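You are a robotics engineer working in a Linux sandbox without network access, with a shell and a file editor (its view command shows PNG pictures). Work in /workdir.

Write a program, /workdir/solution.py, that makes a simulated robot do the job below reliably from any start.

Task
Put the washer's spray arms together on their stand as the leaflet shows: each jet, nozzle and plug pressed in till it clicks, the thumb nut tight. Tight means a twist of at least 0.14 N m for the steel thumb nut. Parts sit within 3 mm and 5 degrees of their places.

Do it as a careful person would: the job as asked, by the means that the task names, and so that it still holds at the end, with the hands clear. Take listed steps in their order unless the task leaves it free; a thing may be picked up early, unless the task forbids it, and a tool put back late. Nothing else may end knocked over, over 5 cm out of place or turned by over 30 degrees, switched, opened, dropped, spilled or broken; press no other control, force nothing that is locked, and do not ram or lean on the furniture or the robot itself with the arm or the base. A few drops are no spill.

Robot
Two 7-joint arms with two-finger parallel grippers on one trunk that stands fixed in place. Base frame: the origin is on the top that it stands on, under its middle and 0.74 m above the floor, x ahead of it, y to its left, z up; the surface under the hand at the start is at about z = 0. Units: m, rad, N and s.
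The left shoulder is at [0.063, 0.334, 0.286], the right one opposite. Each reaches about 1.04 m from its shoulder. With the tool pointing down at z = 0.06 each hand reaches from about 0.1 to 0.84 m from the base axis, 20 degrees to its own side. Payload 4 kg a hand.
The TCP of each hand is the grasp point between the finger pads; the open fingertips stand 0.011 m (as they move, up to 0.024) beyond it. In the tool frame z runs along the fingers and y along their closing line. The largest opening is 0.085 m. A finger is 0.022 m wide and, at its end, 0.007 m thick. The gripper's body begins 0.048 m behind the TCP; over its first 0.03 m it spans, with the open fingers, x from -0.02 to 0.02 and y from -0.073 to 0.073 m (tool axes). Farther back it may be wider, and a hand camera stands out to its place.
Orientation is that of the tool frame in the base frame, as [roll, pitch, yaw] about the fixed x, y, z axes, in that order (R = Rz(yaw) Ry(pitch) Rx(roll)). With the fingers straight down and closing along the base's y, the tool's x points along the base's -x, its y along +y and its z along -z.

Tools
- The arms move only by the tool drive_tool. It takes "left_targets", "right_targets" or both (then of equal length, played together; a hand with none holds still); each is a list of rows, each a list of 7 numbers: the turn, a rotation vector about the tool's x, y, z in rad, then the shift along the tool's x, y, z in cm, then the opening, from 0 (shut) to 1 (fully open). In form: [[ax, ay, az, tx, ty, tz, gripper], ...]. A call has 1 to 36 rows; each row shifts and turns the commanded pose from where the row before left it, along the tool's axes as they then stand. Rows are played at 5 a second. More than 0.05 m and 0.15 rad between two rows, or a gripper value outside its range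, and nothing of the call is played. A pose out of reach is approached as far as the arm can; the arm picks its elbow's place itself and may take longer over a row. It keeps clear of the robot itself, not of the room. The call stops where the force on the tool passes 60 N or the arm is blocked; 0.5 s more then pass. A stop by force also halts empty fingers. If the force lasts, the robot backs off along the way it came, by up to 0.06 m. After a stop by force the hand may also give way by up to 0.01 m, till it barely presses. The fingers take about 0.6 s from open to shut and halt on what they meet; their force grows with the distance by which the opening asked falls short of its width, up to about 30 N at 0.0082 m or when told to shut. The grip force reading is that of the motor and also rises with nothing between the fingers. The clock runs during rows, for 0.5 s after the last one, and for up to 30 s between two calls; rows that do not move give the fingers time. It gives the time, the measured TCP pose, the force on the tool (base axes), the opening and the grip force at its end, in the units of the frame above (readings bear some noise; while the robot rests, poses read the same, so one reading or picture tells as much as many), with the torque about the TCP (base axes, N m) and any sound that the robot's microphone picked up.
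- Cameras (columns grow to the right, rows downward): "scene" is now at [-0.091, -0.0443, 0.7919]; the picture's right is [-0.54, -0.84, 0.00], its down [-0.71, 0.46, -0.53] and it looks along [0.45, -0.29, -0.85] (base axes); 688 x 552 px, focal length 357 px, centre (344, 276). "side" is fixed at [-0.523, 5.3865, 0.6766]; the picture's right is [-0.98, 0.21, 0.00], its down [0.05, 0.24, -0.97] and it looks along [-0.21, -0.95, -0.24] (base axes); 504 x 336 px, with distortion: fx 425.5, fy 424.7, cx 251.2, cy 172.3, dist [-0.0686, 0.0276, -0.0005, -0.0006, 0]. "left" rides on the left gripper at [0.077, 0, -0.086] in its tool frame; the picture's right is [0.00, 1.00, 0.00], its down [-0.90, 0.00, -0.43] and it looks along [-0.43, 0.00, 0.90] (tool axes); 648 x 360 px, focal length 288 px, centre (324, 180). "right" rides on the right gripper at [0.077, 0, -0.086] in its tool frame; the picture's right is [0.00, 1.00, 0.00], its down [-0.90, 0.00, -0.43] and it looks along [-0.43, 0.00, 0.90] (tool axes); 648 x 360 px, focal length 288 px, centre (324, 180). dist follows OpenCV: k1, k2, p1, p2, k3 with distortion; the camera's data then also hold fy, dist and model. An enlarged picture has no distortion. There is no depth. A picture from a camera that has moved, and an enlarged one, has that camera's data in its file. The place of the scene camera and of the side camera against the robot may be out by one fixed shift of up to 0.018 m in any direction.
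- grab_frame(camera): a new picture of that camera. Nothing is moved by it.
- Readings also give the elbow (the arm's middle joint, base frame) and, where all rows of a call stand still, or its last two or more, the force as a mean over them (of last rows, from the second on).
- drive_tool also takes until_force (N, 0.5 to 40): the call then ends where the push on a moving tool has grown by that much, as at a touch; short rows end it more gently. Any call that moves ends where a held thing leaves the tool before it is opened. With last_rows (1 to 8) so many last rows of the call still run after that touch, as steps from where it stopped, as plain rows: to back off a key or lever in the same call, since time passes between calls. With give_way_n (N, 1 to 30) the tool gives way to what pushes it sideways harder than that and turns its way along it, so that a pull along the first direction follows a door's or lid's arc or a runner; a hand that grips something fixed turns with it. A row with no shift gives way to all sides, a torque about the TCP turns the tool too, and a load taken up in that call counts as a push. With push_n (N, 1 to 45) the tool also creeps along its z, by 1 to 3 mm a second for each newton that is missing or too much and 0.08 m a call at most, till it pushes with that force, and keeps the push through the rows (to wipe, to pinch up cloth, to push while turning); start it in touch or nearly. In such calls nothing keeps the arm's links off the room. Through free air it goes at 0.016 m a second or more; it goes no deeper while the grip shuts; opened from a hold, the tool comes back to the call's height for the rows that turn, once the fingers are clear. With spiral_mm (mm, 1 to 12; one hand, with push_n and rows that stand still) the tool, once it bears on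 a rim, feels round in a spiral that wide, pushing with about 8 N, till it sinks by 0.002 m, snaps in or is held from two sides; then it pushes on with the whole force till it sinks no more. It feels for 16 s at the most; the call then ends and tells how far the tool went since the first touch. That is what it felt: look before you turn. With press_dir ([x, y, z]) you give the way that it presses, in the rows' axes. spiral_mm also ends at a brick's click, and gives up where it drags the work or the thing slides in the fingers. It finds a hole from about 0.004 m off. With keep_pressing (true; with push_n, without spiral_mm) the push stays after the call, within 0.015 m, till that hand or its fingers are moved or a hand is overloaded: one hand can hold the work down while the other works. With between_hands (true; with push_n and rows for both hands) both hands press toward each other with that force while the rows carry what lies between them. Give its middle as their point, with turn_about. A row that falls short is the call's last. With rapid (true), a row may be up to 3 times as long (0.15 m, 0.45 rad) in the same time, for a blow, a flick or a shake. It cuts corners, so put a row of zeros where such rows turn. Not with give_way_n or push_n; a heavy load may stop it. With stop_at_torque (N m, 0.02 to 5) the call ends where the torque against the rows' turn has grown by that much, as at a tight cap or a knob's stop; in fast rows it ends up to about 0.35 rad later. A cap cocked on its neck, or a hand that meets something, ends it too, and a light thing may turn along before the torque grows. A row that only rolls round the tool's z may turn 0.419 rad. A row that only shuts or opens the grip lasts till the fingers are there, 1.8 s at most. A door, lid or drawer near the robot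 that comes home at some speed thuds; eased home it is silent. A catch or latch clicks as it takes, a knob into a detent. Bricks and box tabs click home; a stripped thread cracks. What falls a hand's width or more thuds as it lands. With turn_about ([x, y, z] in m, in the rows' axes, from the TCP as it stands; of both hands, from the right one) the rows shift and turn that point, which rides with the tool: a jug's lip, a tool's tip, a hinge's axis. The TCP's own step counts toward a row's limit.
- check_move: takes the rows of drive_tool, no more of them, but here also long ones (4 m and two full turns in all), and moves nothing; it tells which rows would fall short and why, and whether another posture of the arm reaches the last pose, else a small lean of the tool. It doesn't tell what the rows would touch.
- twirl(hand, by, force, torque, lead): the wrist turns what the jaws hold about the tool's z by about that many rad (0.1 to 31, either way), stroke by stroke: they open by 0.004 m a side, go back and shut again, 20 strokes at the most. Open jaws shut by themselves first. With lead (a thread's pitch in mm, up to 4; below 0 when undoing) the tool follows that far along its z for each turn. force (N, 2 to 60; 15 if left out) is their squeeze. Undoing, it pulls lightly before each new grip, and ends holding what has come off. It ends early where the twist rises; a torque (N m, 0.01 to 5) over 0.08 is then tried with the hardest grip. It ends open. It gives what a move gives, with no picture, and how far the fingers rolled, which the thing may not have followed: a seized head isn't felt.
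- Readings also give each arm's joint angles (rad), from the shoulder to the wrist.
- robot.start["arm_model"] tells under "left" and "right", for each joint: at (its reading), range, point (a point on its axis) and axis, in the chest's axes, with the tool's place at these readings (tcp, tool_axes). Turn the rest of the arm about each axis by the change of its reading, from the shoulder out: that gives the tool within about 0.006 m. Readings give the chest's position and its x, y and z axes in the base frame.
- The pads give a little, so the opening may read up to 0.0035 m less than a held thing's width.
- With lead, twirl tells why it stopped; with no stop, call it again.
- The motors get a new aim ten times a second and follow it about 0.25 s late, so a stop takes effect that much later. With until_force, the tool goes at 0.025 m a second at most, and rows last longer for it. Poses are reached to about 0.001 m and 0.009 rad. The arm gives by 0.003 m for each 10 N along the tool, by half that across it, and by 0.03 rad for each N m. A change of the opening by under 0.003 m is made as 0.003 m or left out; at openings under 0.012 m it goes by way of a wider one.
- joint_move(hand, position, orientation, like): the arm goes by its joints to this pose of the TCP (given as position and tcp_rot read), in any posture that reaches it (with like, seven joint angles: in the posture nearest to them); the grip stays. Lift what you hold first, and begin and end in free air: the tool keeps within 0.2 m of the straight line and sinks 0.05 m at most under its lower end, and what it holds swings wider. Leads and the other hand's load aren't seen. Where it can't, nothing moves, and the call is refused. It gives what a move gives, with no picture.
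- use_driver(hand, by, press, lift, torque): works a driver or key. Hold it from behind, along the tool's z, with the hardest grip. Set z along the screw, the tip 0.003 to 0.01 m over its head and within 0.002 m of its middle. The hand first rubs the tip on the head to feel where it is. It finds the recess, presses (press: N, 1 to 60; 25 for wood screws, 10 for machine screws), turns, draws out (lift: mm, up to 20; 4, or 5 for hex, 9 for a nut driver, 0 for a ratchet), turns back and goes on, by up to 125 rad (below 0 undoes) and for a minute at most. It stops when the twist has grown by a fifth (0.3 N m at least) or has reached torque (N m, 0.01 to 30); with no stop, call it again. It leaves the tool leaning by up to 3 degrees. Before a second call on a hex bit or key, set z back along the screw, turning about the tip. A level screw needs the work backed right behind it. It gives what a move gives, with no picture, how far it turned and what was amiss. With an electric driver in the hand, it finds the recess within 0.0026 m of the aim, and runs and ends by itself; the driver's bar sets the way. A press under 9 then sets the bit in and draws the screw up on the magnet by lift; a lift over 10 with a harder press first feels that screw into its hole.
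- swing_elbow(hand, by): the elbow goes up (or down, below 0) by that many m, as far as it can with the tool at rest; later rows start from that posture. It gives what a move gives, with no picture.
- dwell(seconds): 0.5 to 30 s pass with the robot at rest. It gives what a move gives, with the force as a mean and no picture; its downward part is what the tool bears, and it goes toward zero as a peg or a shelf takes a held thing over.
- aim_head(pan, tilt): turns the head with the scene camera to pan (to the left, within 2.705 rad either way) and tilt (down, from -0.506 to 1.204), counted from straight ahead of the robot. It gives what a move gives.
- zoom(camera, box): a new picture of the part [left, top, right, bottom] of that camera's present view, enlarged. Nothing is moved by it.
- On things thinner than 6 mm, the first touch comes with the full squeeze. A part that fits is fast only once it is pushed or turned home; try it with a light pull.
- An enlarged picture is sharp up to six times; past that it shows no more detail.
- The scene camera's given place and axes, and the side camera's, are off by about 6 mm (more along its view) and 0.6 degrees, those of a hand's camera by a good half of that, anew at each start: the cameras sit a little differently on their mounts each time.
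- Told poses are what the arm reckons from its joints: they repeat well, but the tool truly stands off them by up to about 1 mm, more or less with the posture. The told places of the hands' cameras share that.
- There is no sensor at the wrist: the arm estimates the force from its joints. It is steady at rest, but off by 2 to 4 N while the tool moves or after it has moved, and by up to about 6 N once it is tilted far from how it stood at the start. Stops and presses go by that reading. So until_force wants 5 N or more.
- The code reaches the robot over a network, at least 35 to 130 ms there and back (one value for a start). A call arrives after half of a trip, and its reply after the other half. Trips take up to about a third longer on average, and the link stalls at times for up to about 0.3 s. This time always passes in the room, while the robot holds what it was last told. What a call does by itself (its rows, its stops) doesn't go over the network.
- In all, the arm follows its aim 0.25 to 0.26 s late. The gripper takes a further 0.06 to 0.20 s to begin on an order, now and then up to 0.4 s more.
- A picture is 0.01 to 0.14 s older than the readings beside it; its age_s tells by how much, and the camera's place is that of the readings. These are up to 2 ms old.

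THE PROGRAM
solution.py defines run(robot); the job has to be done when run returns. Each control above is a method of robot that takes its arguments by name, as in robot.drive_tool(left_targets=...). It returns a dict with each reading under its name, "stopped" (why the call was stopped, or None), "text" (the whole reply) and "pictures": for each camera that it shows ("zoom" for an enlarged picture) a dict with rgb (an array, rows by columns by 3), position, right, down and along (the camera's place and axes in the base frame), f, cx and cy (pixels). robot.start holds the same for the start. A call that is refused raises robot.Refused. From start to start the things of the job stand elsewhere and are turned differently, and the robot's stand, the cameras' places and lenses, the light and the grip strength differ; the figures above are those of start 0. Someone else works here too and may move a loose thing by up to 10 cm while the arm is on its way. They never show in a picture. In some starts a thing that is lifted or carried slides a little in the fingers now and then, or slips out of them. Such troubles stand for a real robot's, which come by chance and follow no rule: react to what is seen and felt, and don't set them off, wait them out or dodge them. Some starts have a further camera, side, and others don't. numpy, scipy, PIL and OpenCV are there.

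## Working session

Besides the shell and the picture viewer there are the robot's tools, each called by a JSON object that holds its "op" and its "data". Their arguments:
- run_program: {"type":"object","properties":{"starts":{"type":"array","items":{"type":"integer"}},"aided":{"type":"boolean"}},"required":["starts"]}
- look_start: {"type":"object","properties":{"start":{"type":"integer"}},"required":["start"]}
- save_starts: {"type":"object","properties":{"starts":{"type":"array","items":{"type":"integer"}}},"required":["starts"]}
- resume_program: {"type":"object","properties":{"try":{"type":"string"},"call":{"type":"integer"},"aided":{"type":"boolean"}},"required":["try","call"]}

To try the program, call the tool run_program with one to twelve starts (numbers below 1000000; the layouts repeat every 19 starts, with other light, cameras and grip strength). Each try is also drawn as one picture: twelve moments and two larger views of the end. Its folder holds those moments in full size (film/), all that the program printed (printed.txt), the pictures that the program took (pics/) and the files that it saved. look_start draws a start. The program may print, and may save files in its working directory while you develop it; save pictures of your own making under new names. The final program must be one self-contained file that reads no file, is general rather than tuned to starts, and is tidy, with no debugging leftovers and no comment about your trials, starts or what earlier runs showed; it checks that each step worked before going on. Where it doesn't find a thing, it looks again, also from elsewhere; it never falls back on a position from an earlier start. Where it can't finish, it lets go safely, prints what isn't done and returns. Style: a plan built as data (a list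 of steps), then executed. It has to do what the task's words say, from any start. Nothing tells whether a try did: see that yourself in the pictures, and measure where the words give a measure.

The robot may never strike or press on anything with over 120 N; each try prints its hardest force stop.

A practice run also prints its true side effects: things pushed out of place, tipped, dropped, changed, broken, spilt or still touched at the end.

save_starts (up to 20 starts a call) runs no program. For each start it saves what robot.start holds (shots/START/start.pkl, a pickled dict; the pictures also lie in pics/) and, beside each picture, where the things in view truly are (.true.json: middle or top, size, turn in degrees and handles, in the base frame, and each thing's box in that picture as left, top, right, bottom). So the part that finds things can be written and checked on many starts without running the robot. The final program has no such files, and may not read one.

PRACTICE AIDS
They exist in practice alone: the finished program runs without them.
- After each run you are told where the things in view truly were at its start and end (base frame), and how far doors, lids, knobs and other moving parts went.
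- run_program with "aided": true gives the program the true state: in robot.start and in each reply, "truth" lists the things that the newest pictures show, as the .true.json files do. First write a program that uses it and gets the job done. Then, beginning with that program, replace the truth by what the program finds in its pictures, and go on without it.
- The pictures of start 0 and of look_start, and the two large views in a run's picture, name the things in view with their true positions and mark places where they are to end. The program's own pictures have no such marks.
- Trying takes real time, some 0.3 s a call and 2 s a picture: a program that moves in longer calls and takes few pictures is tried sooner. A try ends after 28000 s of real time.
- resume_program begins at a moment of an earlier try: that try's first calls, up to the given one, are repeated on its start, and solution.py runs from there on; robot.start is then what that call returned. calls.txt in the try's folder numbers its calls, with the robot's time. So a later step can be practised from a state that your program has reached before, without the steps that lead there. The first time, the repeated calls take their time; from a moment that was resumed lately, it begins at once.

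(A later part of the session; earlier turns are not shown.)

```bash
cd /workdir && cat dev/hooks.py dev/env.py dev/ed.py dev/mocks.sh dev/build.sh
```

```text
# development hooks: log and state dumps
import pickle, time, io, builtins, traceback, os
np.set_printoptions(precision=1, suppress=True, linewidth=200)
STOP_AT = RESUME = ONLY = None
class _G: n = 0; log = None; robot = None; arms = []; truth = None; fitter = None; clock = 0; t0 = 0; cpu = 0; pic = -1
def LOG(*a):
    builtins.print('#%d %.0fs' % (_G.n, _G.clock), *a, file=_G.log); _G.log.flush()
def print(*a):
    builtins.print('#%d' % _G.n, *a); LOG('!!', *a)
class _Proxy:
    def __init__(s, r): s.r = r; s.start = r.start; s.Refused = r.Refused
    def __getattr__(s, name):
        def f(**k):
            try: r = getattr(s.r, name)(**k)
            except s.Refused as e: LOG('REFUSED', name, e); raise
            _G.n += 1; _G.clock = r.get('clock', _G.clock)
            if r.get('truth') is not None and r.get('pictures'): _G.truth = r['truth']
            if name == 'zoom': _G.pic += 1
            ex = [l for l in r['text'].split('\n') if not any(l.startswith(p) for p in ('clock', 'left_', 'right_', 'chest', 'head', 'right joints', 'left joints'))]
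            if name == 'check_move':
                if 'fall short' in r['text']: LOG('check', r['text'][:200])
            elif name != 'zoom' and (ex or name not in ('drive_tool', 'joint_move')): LOG('>>', name, {a: b for a, b in k.items() if 'targets' not in a}, ex)
            return r
        return f
class _P(pickle.Pickler):
    def persistent_id(s, o):
        if isinstance(o, Kind): return ('kind', o.name)
        if isinstance(o, type) and globals().get(o.__name__) is o and o.__name__ != 'Rotation': return ('cls', o.__name__)
        if isinstance(o, _Proxy) or isinstance(o, np.ndarray) and o.ndim == 3 and o.size > 100000: return ('none', 0)
def dump(tag, **state):
    with open('states.pkl', 'ab') as f: _P(f).dump(dict(tag=tag, n=_G.n, pic=_G.pic, truth=_G.truth, **state))
def bare(view):
    v = copy.copy(view); v.fields = {}; v.rgb = v.smooth = v.log = None; return v
def true_of(kind, p):
    T = [t for t in _G.truth or [] if t['name'].split()[-1] == kind.name.split()[-1] and (kind.form != 'bar' or kind.name in t['name'])]
    if not T: return ''
    t = min(T, key=lambda t: np.linalg.norm(t['centre'] - p)); return 'true %s tilt %s yaw %s' % ((np.array(t['centre']) - p) * 1000, t['tilt'], t['yaw'])
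def centre(kind, pose): return pose.out((0, 0, (kind.height + .006 * (kind is WASH_ARM) - kind.stem) / 2))
def wrap_(owner, name, after=None, before=None):
    old = owner[name] if isinstance(owner, dict) else getattr(owner, name)
    def new(*a, **k):
        if before: before(*a, **k)
        t = time.process_time(); r = old(*a, **k)
        if after: after(r, time.process_time() - t, *a, **k)
        return r
    if isinstance(owner, dict): owner[name] = new
    else: setattr(owner, name, new)
def pose_txt(p): y, l = yaw_and_lean(p); return '%s yaw %.0f lean %.0f' % (p.p * 1000, math.degrees(y), math.degrees(l))
def fit_txt(r): return 'sup %.2f seen %.2f size %.1f' % (r.support, r.seen, r.state[-1] * .7)
def _hold(r, t, arm, view, *x):
    d = arm.held.pose.inverse() * r.pose; k = arm.held.kind
    LOG('  hold pic', _G.pic, fit_txt(r), 'moved', (r.pose.p - arm.held.pose.p) * 1000, np.degrees(turn_of(r.pose.R @ arm.held.pose.R.T)), true_of(k, centre(k, arm.pose * r.pose)))
    dump('hold', view=bare(view), arm=arm, result=r)
def _seat(r, t, bench, view, seat):
    LOG('  seat pic', _G.pic, fit_txt(r), 'shift', (r.pose.p - seat.pose.p) * 1000, 'yaw %.2f' % math.degrees(wrap(r.pose.yaw - seat.pose.yaw)))
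    dump('seat', view=bare(view), bench=bench, seat=seat, result=r)
def _seated(r, t, bench, view, seat, most):
    LOG('  seated pic', _G.pic, fit_txt(r[0]), 'height %.1f' % (1000 * r[2]), 'tilt %.1f' % math.degrees(math.acos(min(1, r[0].pose.R[2, 2]))), true_of(seat.kind, centre(seat.kind, seat.pose)))
    dump('seated', view=bare(view), bench=bench, seat=seat, most=most, result=r)
wrap_(globals(), 'measure_hold', _hold); wrap_(globals(), 'measure_seat', _seat); wrap_(globals(), 'measure_seated', _seated)
wrap_(globals(), 'camera_mount', lambda r, t, p: LOG('mount', (r[0].p - CAMERA_MOUNT.p) * 1000, 'sup %.2f' % r[1]))
wrap_(Arm, 'look', lambda r, t, *a: setattr(r, 'pic', _G.pic))
def _take_in(s, kinds, focus=None): dump('survey', view=bare(s.view), bench=s.bench, focus=focus, kinds=kinds)
def _took(r, t, s, kinds, focus=None):
    extra = ''
    if focus:
        c = [x for x in s.bench.of_kind(focus.kind) if np.linalg.norm(x.middle - focus.middle) < .03]
        extra = ['m%.2f %s %s' % (x.merit, (x.middle - focus.middle) * 1000, true_of(x.kind, centre(x.kind, x.pose))) for x in c]
    LOG('  survey pic', _G.pic, '%.1fs' % t, 'loose', len(s.bench.loose), 'boards', len(s.bench.boards), extra)
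wrap_(Survey, 'take_in', _took, _take_in)
wrap_(Arm, 'travel', lambda r, t, a, goal, *x, **k: (t > 1.5 or not r or _G.far) and LOG(' travel', a.side, r, pose_txt(goal), '%.1fs' % t), lambda a, goal, *x, **k: setattr(_G, 'far', not a.pose.is_near(goal, .02, .2)))
wrap_(Arm, 'feel', lambda r, t, a, goal, *x: LOG(' feel short %.1f' % (1000 * r), 'F', a.force, 'w %.1f' % (1000 * a.width)))
_bd = Arm.bear_down
def _bear(a, point, course, steering):
    trace, p0 = [], a.measured().out(point)
    try:
        for sunk, load in _bd(a, point, course, steering):
            d = (a.measured().out(point) - p0) * 1000
            trace.append('%.1f:%.0f' % (1000 * sunk, load) + ('(%.1f,%.1f)' % tuple(d[:2]) if np.hypot(*d[:2]) > 1 else '')); yield sunk, load
    finally: LOG(' bear', a.side, ' '.join(trace[1:]))
Arm.bear_down = _bear
def _sl(a, goal, step=0):
    import sys
    f = sys._getframe(2)
    if f.f_code.co_name == 'press' and 'felt' in f.f_locals: LOG(' felt %.1f' % (1000 * f.f_locals['felt']))
wrap_(Arm, 'slide', None, _sl)
wrap_(Fitter, 'grip', lambda r, t, f, m: LOG(' gripped', m.thing.kind.name, "%.2f" % yaw_and_lean(m.pose)[1], 'cost %.2f' % m.cost, 'w %.1f' % (1000 * m.arm.width)))
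wrap_(Fitter, 'lay_down', lambda r, t, f, a, b: LOG(' laid down', f.bench.stand.into(f.bench.loose[-1].middle) * 1000))
wrap_(Planner, 'berths', lambda r, t, *a: LOG(' berths', len(r), '%.1fs' % t))
for _n in ('insert', 'thread'): wrap_(Fitter, _n, lambda r, t, *a: LOG(' lowered height', r and round(1000 * r, 1)))
wrap_(Fitter, 'sound', lambda r, t, f, a, s: LOG(' sound', r and a.pose.R[:, 1] @ (r.p - a.pose.p) * 1000, r and (r.p - a.pose.p) * 1000))
wrap_(Fitter, 'is_stuck', lambda r, t, f, a, s: LOG(' stuck', r))
wrap_(Fitter, 'twirl', lambda r, t, f, a, *x: LOG(' twirl', a.measured().p * 1000, a.joints, a.reading('elbow'), r['stopped']))
wrap_(Fitter, 'sweep', lambda r, t, f, m: LOG(' swept', m.thing.kind.name, m.way, pose_txt(m.pose)))
def _search(s, kind, count=1, near=None):
    LOG(' search', kind.name, count, near)
    if time.time() - _G.t0 > LIMIT: raise SystemExit
    if near is None:
        _G.full += 1
        if _G.full > FULL_SEARCHES: raise SystemExit
_G.full = 0; FULL_SEARCHES = 1
wrap_(Scout, 'search', None, _search)
def _step(job, step):
    f = _G.fitter = job.fitter; LOG('STEP', step.what, step.arguments[0][1:4] if step.action is Job.fit else '', 'real %.0f cpu %.0f' % (time.time() - _G.t0, time.process_time()))
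    if STOP_AT == -1 and step.action is Job.make_room: dump('step', fitter=f, seat=None); raise SystemExit
    if step.action is Job.fit:
        dump('step', fitter=f, seat=job.seats[step.arguments[0]])
        if STOP_AT is not None and len(f.bench.fitted) >= STOP_AT: raise SystemExit
    if time.time() - _G.t0 > LIMIT: raise SystemExit
LIMIT = 12000
wrap_(globals(), 'carry_out', None, _step)
def _leaflet(r, t, view):
    if r is not None and not hasattr(_G, 'leaf'):
        _G.leaf = 1; px = view.pixels((r.stand * r.leaflet).out(LEAFLET.creases[:, 0]))
        p = _G.robot.zoom(camera='scene', box=[float(x) for x in (*np.maximum(px.min(0) - 5, 0), *(px.max(0) + 5))])
        cv2.imwrite('leaflet.png', np.ascontiguousarray(p['pictures']['zoom']['rgb'][..., ::-1]))
wrap_(globals(), 'find_bench', _leaflet)
def _surveyed(r, t, s, wanted):
    b = s.bench; LOG('stand', b.stand.p * 1000, 'yaw %.2f' % math.degrees(b.stand.yaw), 'leaflet', b.leaflet.p * 1000)
    LOG('found', [(k.name.split()[-1], ['%.2f' % x.merit for x in b.of_kind(k)]) for k in KINDS]); dump('surveyed', scout=s)
    print('counts', [len(b.of_kind(k)) for k in KINDS], len(b.boards))
wrap_(Scout, 'survey', _surveyed)
class _U(pickle.Unpickler):
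    def persistent_load(s, k): return None if k[0] == 'none' else globals()[k[1]] if k[0] == 'cls' else next(x for x in KINDS if x.name == k[1])
def _resume(robot):
    import glob
    with open(glob.glob('/workdir/runs/%s*' % RESUME[0])[0] + '/states.pkl', 'rb') as f:
        while True:
            d = _U(f).load()
            if d['tag'] in ('step', 'surveyed') and d['n'] == RESUME[1]: break
    _G.pic = len(robot.start['pictures']) - 1 if 'zoom' in robot.start['pictures'] else -1
    _G.n = d['n']; old = d.get('fitter'); scout = old.scout if old else d['scout']
    for a in scout.arms: a.robot = robot
    job = Job.__new__(Job); job.robot, job.arms = robot, scout.arms
    job.scout = Scout(scout.bench, scout.arms); f = job.fitter = Fitter(scout.bench, scout.arms, job.scout)
    job.seats = {p: Thing(p.kind, f.bench.stand * flat_pose(p.x / 1000, p.y / 1000, p.yaw, p.z / 1000)) for p in LEAFLET_ORDER}
    job.scout.calibrate()
    for i, step in enumerate(s for s in PLAN if s.action is Job.fit):
        if (ONLY is None or i in ONLY) and not any(np.linalg.norm(job.seats[step.arguments[0]].pose.p - t.pose.p) < .001 for t in f.bench.fitted):
            if not carry_out(job, step): break
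    carry_out(job, LAST_STEP)
_run = run
def run(robot):
    _G.log = open('log.txt', 'w'); _G.t0 = time.time()
    _G.robot = _Proxy(robot)
    try: _resume(_G.robot) if RESUME else _run(_G.robot)
    except SystemExit: pass
    except Exception: LOG(traceback.format_exc()); raise
    finally: LOG('END real %.0f cpu %.0f' % (time.time() - _G.t0, time.process_time()))
import glob,pickle,json,time,sys
from PIL import Image
for _f in sorted(glob.glob('/workdir/src/*.py')): exec(compile(open(_f).read(),_f,'exec'))
np.set_printoptions(precision=3,suppress=True,linewidth=170)
def start(s): return pickle.load(open(f'/workdir/shots/{s}/start.pkl','rb'))
def sheet(ims,cols,out='/workdir/pics/m.png'):
    h=max(i.shape[0] for i in ims);w=max(i.shape[1] for i in ims);W=np.zeros((h*((len(ims)+cols-1)//cols),w*cols,3),np.uint8)
    for k,i in enumerate(ims):
        if i.ndim==2:i=np.dstack([i]*3)
        W[k//cols*h:k//cols*h+i.shape[0],k%cols*w:k%cols*w+i.shape[1]]=np.clip(i,0,255)
    Image.fromarray(W).save(out)
def overlay(view,items,gain=1.5,up=1,crop=None):
    im=cv2.resize(np.clip(view.rgb*gain,0,255).astype(np.uint8),None,fx=up,fy=up,interpolation=cv2.INTER_CUBIC);allp=[]
    for it in items:
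        shape,pose=it[:2];_,px,n,w,_=visible_edges(shape,pose,view,it[2] if len(it)>2 else None);allp.append(px)
        for (u,v),ww in zip((px+.5)*up-.5,w): im[int(round(v)),int(round(u))]=(255,0,255) if ww>.6 else (0,255,255)
    if crop:
        px=np.vstack(allp)*up;c=(px.min(0)+px.max(0))/2;x0=int(np.clip(c[0]-crop[0]/2,0,im.shape[1]-crop[0]));y0=int(np.clip(c[1]-crop[1]/2,0,im.shape[0]-crop[1]));im=im[y0:y0+crop[1],x0:x0+crop[0]]
    return im
def residuals(shape,pose,view,screen=None,reach=3):
    pts,px,n,w,_=visible_edges(shape,pose,view,screen)
    if len(pts)<1: return pts,px,n,w,np.zeros(0),np.zeros(0)
    pl,st=edge_candidates(view,px,n,reach);m=st*np.exp(-.5*(pl/(.6*reach))**2);b=m.argmax(1);e=np.arange(len(b))
    return pts,px,n,w,pl[e,b],m[e,b]
def bundle(build,x0,sig,iters=(6,4,3,3,2,2),verbose=True,fsc=.5):
    """build(x)->[(shape,pose,view,screen)]; x: dict; sig: dict of prior sigmas. Point identity via nearest 3D match."""
    from scipy.spatial import cKDTree
    names=list(sig);x=dict(x0)
    for reach in iters:
        base=build(x);R=[residuals(*b,reach=reach) for b in base];J=[]
        for k in names:
            h=sig[k]*0.01;x2=dict(x);x2[k]+=h;col=[]
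            for b,r in zip(build(x2),R):
                if len(r[0])==0: continue
                p2=b[1].out(b[0].edges(b[1].into(b[2].eye.p))[0]);d,i=cKDTree(p2).query(r[0]);dv=((b[2].pixels(p2[i])-r[1])*r[2]).sum(1)/0.01
                dv[d>0.0003]=0;col.append(dv)
            J.append(np.concatenate(col))
        J=np.array(J).T;res=np.concatenate([r[4] for r in R]);w0=np.concatenate([r[3]*r[5] for r in R]);st=np.array([(x[k]-x0[k])/sig[k] for k in names]);d=np.zeros(len(names))
        for _ in range(5):
            w=w0/(1+((res-J@d)/max(fsc,reach*.25))**2)/.5**2*.3;H=J.T@(J*w[:,None])+np.eye(len(names));d=np.linalg.solve(H,J.T@(w*res)-st)
        for k,dd in zip(names,d): x[k]+=dd*sig[k]
    sd=np.sqrt(np.diag(np.linalg.inv(H)))
    if verbose: print(' '.join('%s=%.2f(%.2f)'%(k,x[k],s*sig[k]) for k,s in zip(names,sd) if k[0]!='_'),'| rms %.2f sup %.2f'%(np.sqrt(np.average((res-J@d)**2,weights=w)),w0.sum()/np.concatenate([r[3] for r in R]).sum()))
    return x
def P6(x,k): return Pose(np.array([x[k+c] for c in 'xyz'])/1000,turn(np.radians([x[k+c] for c in 'abc'])))
def add6(x,sig,k,sp,sr):
    for c in 'xyz': x[k+c]=0.;sig[k+c]=sp
    for c in 'abc': x[k+c]=0.;sig[k+c]=sr
class _U(pickle.Unpickler):
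    def persistent_load(s,k): return None if k[0]=='none' else globals()[k[1]] if k[0]=='cls' else next(x for x in KINDS if x.name==k[1])
def states(run,tags=None):
    run=glob.glob(f'/workdir/runs/{run}*')[0]
    with open(run+'/states.pkl','rb') as f:
        while True:
            try: d=_U(f).load()
            except EOFError: return
            if tags is None or d['tag'] in tags: d['run']=run;yield d
def view_of(d):
    v=d['view'];rgb=np.array(Image.open(zooms(d['run'])[getattr(v,'pic',d['pic'])]))
    return View(dict(rgb=rgb,f=v.f,cx=v.centre[0]+.5,cy=v.centre[1]+.5),v.eye,v.screen)
def zooms(run): return sorted(glob.glob(glob.glob(run if run[0]=='/' else f'/workdir/runs/{run}*')[0]+'/pics/*_zoom.png'),key=lambda f:int(f.split('/')[-1].split('_')[0]))
def mocked(name):
    with open('/tmp/mock/%s.pkl'%name,'rb') as f:
        while True:
            try: yield _U(f).load()
            except EOFError: return
def why(P,move):
    arm,(fh,fl)=move.arm,P.obstacles[move.arm]
    if arm.chain.slack(arm.chain.posture(move.pose))<.06: return 'reach'
    if arm.ease(move.pose,fl)<.06: return 'links'
    if hand_gap(move.pose,move.opening,fh)<.0003: return 'hand'
    if arm.ease(move.hover,fl)<.06: return 'uplinks'
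    if len(move.watch) and fh.hide(move.hover.out(arm.mount.p),move.watch).any(): return 'view'
    return 'ok' if P.strain(move) is not None else 'gap'
from collections import Counter
def ptxt(p): y,l=yaw_and_lean(p);return '%s yaw %.0f lean %.0f'%(np.round(p.p*1000),math.degrees(y),math.degrees(l))
def fit_of(s):
    sc=next(states('021_start0' if s==0 else '038_start%d'%s if s<7 else '039_start%d'%s,('surveyed',)))['scout'];f=Fitter(sc.bench,sc.arms,sc)
    for a in sc.arms: a.is_calibrated=True
    f.seats={p:Thing(p.kind,f.bench.stand*flat_pose(p.x/1000,p.y/1000,p.yaw,p.z/1000)) for p in LEAFLET_ORDER}
    return f
def show_holds(cases,cols=2,gain=1.3,refit=False):
    ims=[]
    for run,pics in cases:
        for d in states(run,('hold',)):
            if d['pic'] in pics:
                v=view_of(d);arm=d['arm'];r=measure_hold(arm,v) if refit else d['result']
                own=v.seen_from(arm.pose,Solids(finger_solids(arm.width)+palm_solids(arm.width)))
                im=overlay(own,[(arm.held.kind.shape,r.pose)],gain=gain)
                cv2.putText(im,'%s %d %.2f'%(run[4:],d['pic'],r.support),(5,20),0,.6,(0,255,0),1);ims.append(im)
    sheet(ims,cols)
import os
def _p(p): return p if os.path.exists(p) else '/workdir/src/%s.py'%p
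def sub(p,a,b):
    p=_p(p);s=open(p).read();assert a in s,(p,a);open(p,'w').write(s.replace(a,b))
def between(p,a,b,new):
    p=_p(p);s=open(p).read();i=s.index(a);j=s.index(b,i) if b else len(s);open(p,'w').write(s[:i]+new+s[j:])
#!/bin/bash
# mocks.sh seed slip move layouts...
export OMP_NUM_THREADS=1 OPENBLAS_NUM_THREADS=1; s=$1; a=$2; b=$3; shift 3; cd /workdir
printf '%s\n' "$@" | xargs -P2 -I{} sh -c "python3 dev/mock.py {} $s $a $b 2>&1 | tail -3"
#!/bin/bash
cd /workdir; python3 - "$@" <<'P'
import glob,sys
parts=[open(f).read().strip('\n') for f in sorted(glob.glob('src/*.py'))+sys.argv[1:]]
open('solution.py','w').write(parts[0]+'\n\n'+'\n\n\n'.join(parts[1:])+'\n')
P
python3 -c "import ast;ast.parse(open('/workdir/solution.py').read())"
```

```bash
cd /workdir && cat dev/mock.py src/34_fit.py src/30_solids.py
```

```text
# kinematic mock: python3 dev/mock.py layout seed slip move
exec(open('/workdir/dev/env.py').read())
import builtins,traceback
RUNS={0:'036_start0',**{s:'038_start%d'%s for s in range(1,7)},**{s:'039_start%d'%s for s in range(7,19)}}
layout,seed,P_SLIP,P_MOVE=int(sys.argv[1]),int(sys.argv[2]),float(sys.argv[3]),float(sys.argv[4])
rng=np.random.default_rng(1000*layout+seed)
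out=open('/tmp/mock/%d_%d.log'%(layout,seed),'w')
class W: n=0;clock=0;truth=[];bad=[];moved=0;slips=0
def LOG(*a): builtins.print('#%d'%W.n,*a,file=out);out.flush()
def print(*a): LOG('!!',*a);W.bad.append(' '.join(map(str,a)))
def ptxt(p): y,l=yaw_and_lean(p);return '%s yaw %.0f lean %.0f'%(np.round(p.p*1000),math.degrees(y),math.degrees(l))
scout=next(states(RUNS[layout] if layout else '021_start0',('surveyed',)))['scout'];bench,arms=scout.bench,scout.arms
A={a.side:a for a in arms}
def settle(kind,p,lying=None,axis=None,spread=0.):
    for k in range(1000):
        q=np.array(p)+(spread+.0005*k)*rng.uniform(-1,1,3)*LEVEL;q[2]=.07
        if kind.form=='peg' or kind is SLEEVE and lying: t=Thing(kind,resting(kind,q,-UP if axis is None and kind.form=='peg' and rng.random()<.08 else heading(rng.uniform(0,7)) if axis is None else axis,0))
        else: t=Thing(kind,flat_pose(*q[:2],rng.uniform(0,7) if axis is None else math.atan2(axis[1],axis[0])))
        up=Thing(kind,t.pose.raised(.02));t=Thing(kind,t.pose.raised(bench.level_under(up) if kind.form!='bar' else 0))
        with_=bench.loose;bench.loose=W.truth;S=Solids([s._replace(margin=0.) for s in bench.solids()+[a.foot for a in arms]]);bench.loose=with_
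        if S.clearance(t.points+.0008*UP)>0 and bench.holds(t.points).all(): return t
    raise SystemExit('no place')
class Robot:
    class Refused(Exception): pass
    def reply(s,a,pose,joints=None,stopped=None):
        W.n+=1;joints=a.chain.posture(pose) if joints is None else joints
        r={'text':'','stopped':stopped,a.side+'_position':pose.p,a.side+'_tcp_rot':Rotation.from_matrix(pose.R).as_euler('xyz'),a.side+'_force':np.zeros(3)}
        if joints is not None: r[a.side+'_joint angles']=joints
        return r
    def slip(s,a,pose):
        if a.load and rng.random()<P_SLIP*(a.measured().apart(pose)[0]>.04):
            p=a.measured().p+rng.random()*(pose.p-a.measured().p);t=settle(a.held.kind,p,rng.random()<.5,(a.pose*a.held.pose).R[:,0] if a.held.kind.form=='bar' else None,.03)
            W.truth.append(t);a.load=None;W.slips+=1;LOG('slip',t.kind.name,bench.stand.into(t.middle));return Pose(p,a.measured().R)
    def drive_tool(s,**k):
        side='left' if 'left_targets' in k else 'right';a=A[side];pose=a.measured()
        for row in k[side+'_targets']: pose=pose*Pose(np.array(row[3:6])/100,turn(row[:3]))
        W.clock+=.2*len(k[side+'_targets'])+.6
        if row[6]==0 and a.pending: a.load,a.pending=a.pending,None
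        r=s.reply(a,pose);r[side+'_gripper_width']=max(row[6]*WIDEST,a.load or 0)
        if a.load and a.held is None and row[6]*WIDEST>a.load: a.load=None
        return r
    def joint_move(s,hand,position,orientation,like):
        a=A[hand];pose=Pose(position,Rotation.from_euler('xyz',orientation).as_matrix());W.clock+=np.abs(np.array(like)-a.joints).max()/.35+1
        slipped=s.slip(a,pose)
        if slipped: return s.reply(a,a.measured(),a.joints,'the held thing left the tool')
        return s.reply(a,pose,np.array(like))
    def check_move(s,**k): return {'text':''}
robot=Robot()
for a in arms: a.robot=robot;a.is_calibrated=True;a.load=a.pending=None;a.drift=np.zeros(3);a.aim=a.measured()
W.truth=[Thing(t.kind,t.pose) for t in bench.loose]
class MV: pass
def look(a,box): v=MV();v.arm,v.pose,v.box,v.screen=a,a.pose,box,a.screen();v.eye=a.pose*a.mount;W.n+=1;return v
Arm.look=look
def sees(v,t,others):
    px=v.arm.frame_pixels(v.pose,t.points);ok=(px>v.box[:2]).all(1)&(px<v.box[2:]).all(1)&(v.eye.into(t.points)[:,2]>0)
    if ok.mean()<.5: return 0
    S=Solids(v.screen.members+bench.furniture()+moved(STAND.solids[1:],bench.stand)+solids_of(bench.fitted)+solids_of(o for o in others if o is not t))
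    return (ok&~S.hide(v.eye.p,t.points+.001*UP)).mean()
def take_in(s,views,focus=None):
    for v in views:
        bench.loose=[t for t in bench.loose if t is not focus and sees(v,t,bench.loose)<(.6 if t.kind.form=='bar' else .85)]
        for t in W.truth:
            if sees(v,t,W.truth)>(.4 if t.kind.form=='bar' else .65):
                n=Thing(t.kind,t.pose.shifted(rng.normal(0,.0003,3)*LEVEL),rng.uniform(.7,.9));n.true=t;bench.note(n)
Scout.take_in=take_in
def nearest(thing): return min((t for t in W.truth if t.kind is thing.kind),key=lambda t:np.linalg.norm(t.middle-thing.middle),default=None)
def patch(owner,name):
    old=getattr(owner,name)
    def deco(f): setattr(owner,name,lambda *a,**k:f(old,*a,**k))
    return deco
@patch(Fitter,'approach')
def _(old,f,move,opening=None):
    if move.thing and not move.arm.held and not move.arm.pose.is_near(move.hover,.05,1) and rng.random()<P_MOVE:
        t=nearest(move.thing)
        if t and not getattr(t,'was_moved',0):
            W.truth.remove(t);n=settle(t.kind,t.middle+rng.uniform(.04,.1)*heading(rng.uniform(0,7)),t.is_lying,t.pose.R[:,0] if t.kind.form=='bar' else None);n.was_moved=1
            W.truth.append(n);W.moved+=1;LOG('moved',t.kind.name,bench.stand.into(n.middle))
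    return old(f,move,opening)
@patch(Arm,'travel')
def _(old,a,goal,*x):
    t=time.process_time();p=a.pose;r=old(a,goal,*x);t=time.process_time()-t
    if not r or t>3: LOG(' travel',a.side,r,ptxt(p),'->',ptxt(goal),a.held and a.held.kind.name,'%.1fs'%t)
    if not r: save('travel',arm=a,goal=goal,x=x)
    return r
@patch(Fitter,'grip')
def _(old,f,move):
    t=nearest(move.thing);a=move.arm
    if t and np.linalg.norm(t.middle-move.thing.middle)<.004: a.pending=move.grasp.width
    old(f,move);W.truth.remove(t);a.fresh=True
    LOG(' gripped',t.kind.name,a.side,'cost %.2f'%move.cost,ptxt(move.pose));return a
@patch(Fitter,'lay_down')
def _(old,f,a,b):
    old(f,a,b);t=bench.loose[-1];W.truth.append(Thing(t.kind,t.pose.shifted(rng.normal(0,.001,3)*LEVEL)));LOG(' laid',bench.stand.into(t.middle))
@patch(Fitter,'sweep')
def _(old,f,move):
    t=nearest(move.thing);old(f,move);W.truth.remove(t);W.truth.append(settle(t.kind,t.middle+move.way-.004*unit(move.way),t.is_lying,t.axis));LOG(' swept',move.way)
def sight(f,a,seat,screen=()):
    if a.fresh:
        a.fresh=False;k=seat.kind;s=.04 if k.form=='peg' else .008 if k.form=='washer' else .003;c=Pose(a.held.middle)
        a.held=Thing(k,(c*Pose(rng.normal(0,.0005,3)*(1,.3,1),turn(rng.normal(0,s,3)))*c.inverse())*a.held.pose)
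    return None,seat.pose.shifted(rng.normal(0,.0003,3))
Fitter.sight=sight
Fitter.insert=lambda f,a,move,seat:(a.slide(move.pose),.004)[1]
Fitter.gauge=lambda f,a,seat:(seat.pose,seat.pose,0.)
def press(f,seat):
    def choose(): P=f.planner();return P.best(P.presses(f.placed))
    f.reach(choose,'press');return True
Fitter.press=press
Fitter.tighten=lambda f,seat:bool(f.reach(lambda:f.planner().best(f.planner().turnings(seat)),'turn'))
@patch(Scout,'search')
def _(old,s,kind,count=1,near=None):
    n=W.n;old(s,kind,count,near);LOG(' search',kind.name,count,near,'->',len(bench.of_kind(kind)),W.n-n)
    if near is None: W.bad.append('full search '+kind.name)
class _P(pickle.Pickler):
    def persistent_id(s,o):
        if isinstance(o,Kind): return ('kind',o.name)
        if isinstance(o,(Robot,MV)): return ('none',0)
        if isinstance(o,type) and globals().get(o.__name__) is o and o.__name__!='Rotation': return ('cls',o.__name__)
dumpf=open('/tmp/mock/%d_%d.pkl'%(layout,seed),'wb')
def save(tag,**k): _P(dumpf).dump(dict(tag=tag,n=W.n,fitter=job.fitter,seat=job.seat,truth=W.truth,**k));dumpf.flush()
job=Job.__new__(Job);job.robot,job.arms,job.scout,job.seat=robot,arms,scout,None;job.fitter=Fitter(bench,arms,scout)
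job.seats={p:Thing(p.kind,bench.stand*flat_pose(p.x/1000,p.y/1000,p.yaw,p.z/1000)) for p in LEAFLET_ORDER}
result='OK'
try:
    for step in PLAN[2:]+[LAST_STEP]:
        LOG('STEP',step.what,step.arguments[0][1:4] if step.action is Job.fit else '','cpu %.0f'%time.process_time());n0=-1;ok=False
        for k in range(step.attempts):
            n0=W.n
            try: step.action(job,*step.arguments);ok=True;break
            except Setback as e:
                print(step.what+':',e);save('setback',what=str(e))
                if W.n==n0: break
        if not ok and step.is_needed: result='FAIL '+step.what;break
except Exception: result='CRASH';LOG(traceback.format_exc())
from collections import Counter
bad=Counter(b.split(': ',1)[-1] for b in W.bad if 'left the tool' not in b and 'slipped' not in b)
builtins.print(layout,seed,result,'calls',W.n,'clock %.0f cpu %.0f'%(W.clock,time.process_time()),'slips',W.slips,'moves',W.moved,dict(bad))
# ---------------------------------------------------------------- fitting shapes to pictures

Fit = namedtuple("Fit", "pose support seen state")


def freedom(shift, rotation=(0.0, 0.0, 0.0), axes=np.eye(3)):
    """How far a pose may be off along and about three axes, as the columns of a matrix of twists."""
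    twists = np.zeros((6, 6))
    twists[:3, :3], twists[3:, 3:] = axes * shift, axes * rotation
    return twists


def twisted(pose, twist):
    return Pose(pose.p + twist[:3], turn(twist[3:]) @ pose.R)


def visible_edges(shape, pose, view, screen):
    """The edge points in a view: their places, pixels, normals in the picture and weights; and the share in view."""
    points, tangents, weights = shape.edges(pose.into(view.eye.p))
    points = pose.out(points)
    pixels = view.pixels(points)
    runs = view.pixels(points + 0.0005 * tangents @ pose.R.T) - pixels
    keep = view.holds(pixels, 3.0) & (view.eye.into(points)[:, 2] > 0.02)
    for solids in (view.screen, screen):
        if solids is not None and keep.any():
            keep[keep] = ~solids.hide(view.eye.p, points[keep] + 0.001 * unit(view.eye.p - points[keep]))
    lengths = np.linalg.norm(runs, axis=1) * np.maximum(view.eye.into(points)[:, 2], 0.02) / view.f / 0.0005
    weights = weights * np.minimum(lengths, 1.0)
    normals = unit(runs[keep])[:, ::-1] * (1.0, -1.0)
    return points[keep], pixels[keep], normals, weights[keep], weights[keep].sum() / (weights.sum() + 1e-9)


def edge_candidates(view, pixels, normals, reach):
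    """Offsets along each normal at which the colour changes sharply, and how much each counts (0 to 1)."""
    offsets = np.arange(-reach - 2.0, reach + 3.0)
    middles = pixels[:, None] + offsets[:, None] * normals[:, None]
    along = normals[:, None, ::-1] * (1.0, -1.0)
    profiles = sum(view.sample(view.smooth, middles + k * along) for k in (-1.5, 0.0, 1.5)) / 3
    slopes = np.linalg.norm(profiles[:, 2:] - profiles[:, :-2], axis=2) / 2
    before, here, after = slopes[:, :-2], slopes[:, 1:-1], slopes[:, 2:]
    is_peak = (here >= before) & (here > after)
    places = offsets[2:-2] + 0.5 * (before - after) / np.minimum(before - 2 * here + after, -1e-6) * is_peak
    strengths = here ** 4 / (here ** 4 + view.faint ** 4) * is_peak
    return places, strengths * np.sqrt(here / (ndimage.maximum_filter1d(here, 9, axis=1) + 1e-6))


def fit(sights, pose, twists, screen=None, start=None, reaches=(8, 4, 3, 2)):
    """The pose near `pose` in which the shapes lie best on their views' edges; `sights` pairs shapes and views.
    Also tells the share of the edges that were found, the share that was in view and how much of each twist it took."""
    now = start or pose
    state = np.linalg.lstsq(twists, np.concatenate([now.p - pose.p, turn_of(now.R @ pose.R.T)]), rcond=None)[0]
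    for reach in reaches:
        rows, seen = [], 0.0
        for shape, view in sights:
            points, pixels, normals, weights, share = visible_edges(shape, now, view, screen)
            seen = max(seen, share)
            if len(points) < 4:
                continue
            motions = twists[:3].T[:, None] + np.cross(twists[3:].T[:, None], points - now.p)
            slopes = np.einsum("kni,ni->nk", view.pixels(points + 0.01 * motions) - pixels, normals) / 0.01
            noise = math.hypot(0.4, 0.00006 / view.pixel_size(points.mean(0)))
            rows.append((slopes, *edge_candidates(view, pixels, normals, reach), weights,
                         np.full(len(points), noise), np.full(len(points), 1 / (1 + weights.sum() / 60))))
        if not rows:
            return Fit(now, 0.0, 0.0, state)
        slopes, places, strengths, weights, noise, thinning = (np.concatenate(column) for column in zip(*rows))
        step, every = np.zeros(len(state)), np.arange(len(slopes))
        for width in np.geomspace(0.6 * reach, 0.3 * reach, 4):
            misses = places - (slopes @ step)[:, None]
            merits = strengths * np.exp(-0.5 * (misses / np.maximum(width, 1.5 * noise)[:, None]) ** 2)
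            best = merits.argmax(1)
            trust = merits[every, best] * weights * thinning / noise ** 2
            knowledge = slopes.T @ (slopes * trust[:, None]) + np.eye(len(state))
            step = np.linalg.solve(knowledge, slopes.T @ (trust * places[every, best]) - state)
        state += step
        now = twisted(pose, twists @ state)
    support = float(merits[every, best] @ weights / weights.sum())
    return Fit(now, support, seen, state)


def lattice(reach, step, axes=np.eye(3)):
    """Shifts on a grid that reaches so far along each of three axes."""
    ticks_along = [step * np.arange(-math.floor(r / step + 0.5), math.floor(r / step + 0.5) + 1) for r in reach]
    return np.stack(np.meshgrid(*ticks_along), -1).reshape(-1, 3) @ axes.T


def scan(shape, poses, views, reach, step, screen=None, axes=np.eye(3), count=1):
    """The few of the poses, each shifted over a grid, whose edges agree best with the views', best first."""
    shifts, found = lattice(reach, step, axes), []
    for pose in poses:
        scores, total = np.zeros(len(shifts)), 1e-9
        for view in views:
            points, _, normals, weights, _ = visible_edges(shape, pose, view, screen)
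            if len(points) < 4:
                continue
            stride = math.ceil(len(points) / 200)
            points, normals, weights = points[::stride], normals[::stride], stride * weights[::stride]
            field, scale = view.edge_field(step / view.pixel_size(points.mean(0)))
            pixels = (view.pixels(points + shifts[:, None]) + 0.5) * scale - 0.5
            doubled = np.column_stack([normals[:, 0] ** 2 - normals[:, 1] ** 2, 2 * normals[:, 0] * normals[:, 1]])
            scores += np.einsum("kni,ni->k", view.sample(field, pixels, cv2.BORDER_CONSTANT), doubled * weights[:, None])
            total += weights.sum()
        for _ in range(count):
            best = scores.argmax()
            found.append((scores[best] / total, pose.shifted(shifts[best])))
            scores[np.linalg.norm(shifts - shifts[best], axis=1) < 2.5 * step] = -1e9
    return [pose for _, pose in sorted(found, key=lambda entry: -entry[0])[:count]]


def best_fit(shape, starts, views, twists, screen=None, reaches=(6, 4, 3, 2), prior=None, size_doubt=0.007):
    """The best supported of the fits from several starts; each is its own prior unless one is given.
    How large a shape looks tells little of its distance, so a shift along the line of sight is fitted and left out."""
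    sights, fits = [(shape, view) for view in views], []
    for start in starts:
        blur = np.concatenate([size_doubt * (start.p - views[0].eye.p), np.zeros(3)])
        result = fit(sights, prior or start, np.column_stack([twists, blur]), screen, start, reaches)
        fits.append(result._replace(pose=result.pose.shifted(-blur[:3] * result.state[-1])))
    return max(fits, key=lambda result: result.support * math.sqrt(min(result.seen, 0.5))
               * math.exp(-0.02 * result.state @ result.state if prior else 0.0))
# ---------------------------------------------------------------- solids

Solid = namedtuple("Solid", "pose half is_round margin")


def block(frame, low, high, margin=0.0):
    """A box between two corners of a frame."""
    low, high = np.array(low, float), np.array(high, float)
    return Solid(Pose(frame.out((low + high) / 2), frame.R), np.abs(high - low) / 2, False, margin)


def drum(frame, radius, bottom, top, margin=0.0):
    """A cylinder round a frame's z."""
    centre = frame.out((0.0, 0.0, (bottom + top) / 2))
    return Solid(Pose(centre, frame.R), np.array([radius, radius, (top - bottom) / 2]), True, margin)


def rod(a, b, radius, margin=0.0):
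    a, b = np.array(a, float), np.array(b, float)
    return drum(axis_pose(a, b - a), radius, 0.0, np.linalg.norm(b - a), margin)


def moved(solids, frame, margin=0.0):
    return [solid._replace(pose=frame * solid.pose, margin=solid.margin + margin) for solid in solids]


def corners(solid):
    """Points whose convex hull is the solid."""
    if solid.is_round:
        rim = [(math.cos(a), math.sin(a)) for a in np.arange(16) * math.pi / 8]
    else:
        rim = list(itertools.product((-1, 1), repeat=2))
    return solid.pose.out(np.array([(x, y, z) for x, y in rim for z in (-1, 1)]) * solid.half)


def surface(solid, spacing):
    """Points spread over the surface of a solid."""
    ticks = [np.linspace(-h, h, max(2, math.ceil(2 * h / spacing) + 1)) for h in solid.half]
    if solid.is_round:
        radius = solid.half[0]
        angles = np.linspace(0, 2 * math.pi, max(8, math.ceil(2 * math.pi * radius / spacing)), endpoint=False)
        points = [(radius * math.cos(a), radius * math.sin(a), z) for a in angles for z in ticks[2]]
        points += [(0.0, 0.0, ticks[2][0]), (0.0, 0.0, ticks[2][-1])]
    else:
        points = np.stack(np.meshgrid(*ticks), -1).reshape(-1, 3)
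        points = points[np.isclose(np.abs(points), solid.half).any(1)]
    return solid.pose.out(points)


class Solids:
    """A set of solids, to measure distances to and to test lines of sight against."""

    def __init__(self, solids):
        self.members = list(solids)
        self.origins = np.array([s.pose.p for s in solids]).reshape(-1, 3)
        self.axes = np.array([s.pose.R for s in solids]).reshape(-1, 3, 3)
        self.halves = np.array([s.half for s in solids]).reshape(-1, 3)
        self.is_round = np.array([s.is_round for s in solids], bool)
        self.margins = np.array([s.margin for s in solids])

    def distances(self, points, which=slice(None)):
        """Solids by points: the distance between them, less the solid's margin."""
        local = (points[None] - self.origins[which, None]) @ self.axes[which]
        over = np.abs(local) - self.halves[which, None]
        is_round = self.is_round[which]
        radial = np.hypot(local[is_round, :, 0], local[is_round, :, 1]) - self.halves[which][is_round, :1]
        over[is_round, :, 0], over[is_round, :, 1] = radial, -1.0
        outside = np.maximum(over, 0.0)
        depth = np.minimum(np.maximum(np.maximum(over[..., 0], over[..., 1]), over[..., 2]), 0.0)
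        return np.sqrt(np.einsum("ijk,ijk->ij", outside, outside)) + depth - self.margins[which, None]

    def clearance(self, points, radii=0.0, enough=0.03):
        """The least gap between balls and the solids; no more than `enough` is told."""
        middle = (points.min(0) + points.max(0)) / 2
        reach = (np.linalg.norm(points - middle, axis=1) + radii).max()
        near = self.distances(middle[None])[:, 0] < reach + enough
        return min(enough, (self.distances(points, near) - radii).min()) if near.any() else enough

    def hide(self, eye, points, grow=0.0):
        """Which of the points cannot be seen from `eye`."""
        rays = np.reshape(points, (-1, 3)) - eye
        hidden = np.zeros(len(rays), bool)
        offsets, sizes = self.origins - eye, np.linalg.norm(self.halves, axis=1) + abs(grow)
        shares = np.clip(offsets @ rays.T / np.sum(rays * rays, 1), 0.0, 1.0)
        misses = np.sum(offsets * offsets, 1)[:, None] - shares * (2 * offsets @ rays.T - shares * np.sum(rays * rays, 1))
        for index in np.flatnonzero((misses < sizes[:, None] ** 2).any(1)):
            axes, half = self.axes[index], self.halves[index] + grow
            start, ray = -offsets[index] @ axes, rays @ axes + 1e-12
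            first, second = (-half - start) / ray, (half - start) / ray
            enter, leave = np.minimum(first, second), np.maximum(first, second)
            if self.is_round[index]:
                a, b = ray[:, 0] ** 2 + ray[:, 1] ** 2, ray[:, :2] @ start[:2]
                square = b * b - a * (start[:2] @ start[:2] - half[0] ** 2)
                root = np.sign(square) * np.sqrt(np.abs(square))
                enter[:, :2], leave[:, :2] = ((-b - root) / a)[:, None], ((-b + root) / a)[:, None]
            enter = np.maximum(np.maximum(enter[:, 0], enter[:, 1]), np.maximum(enter[:, 2], 0.0))
            hidden |= enter < np.minimum(np.minimum(leave[:, 0], leave[:, 1]), np.minimum(leave[:, 2], 1.0))
        return hidden.reshape(np.shape(points)[:-1])
```

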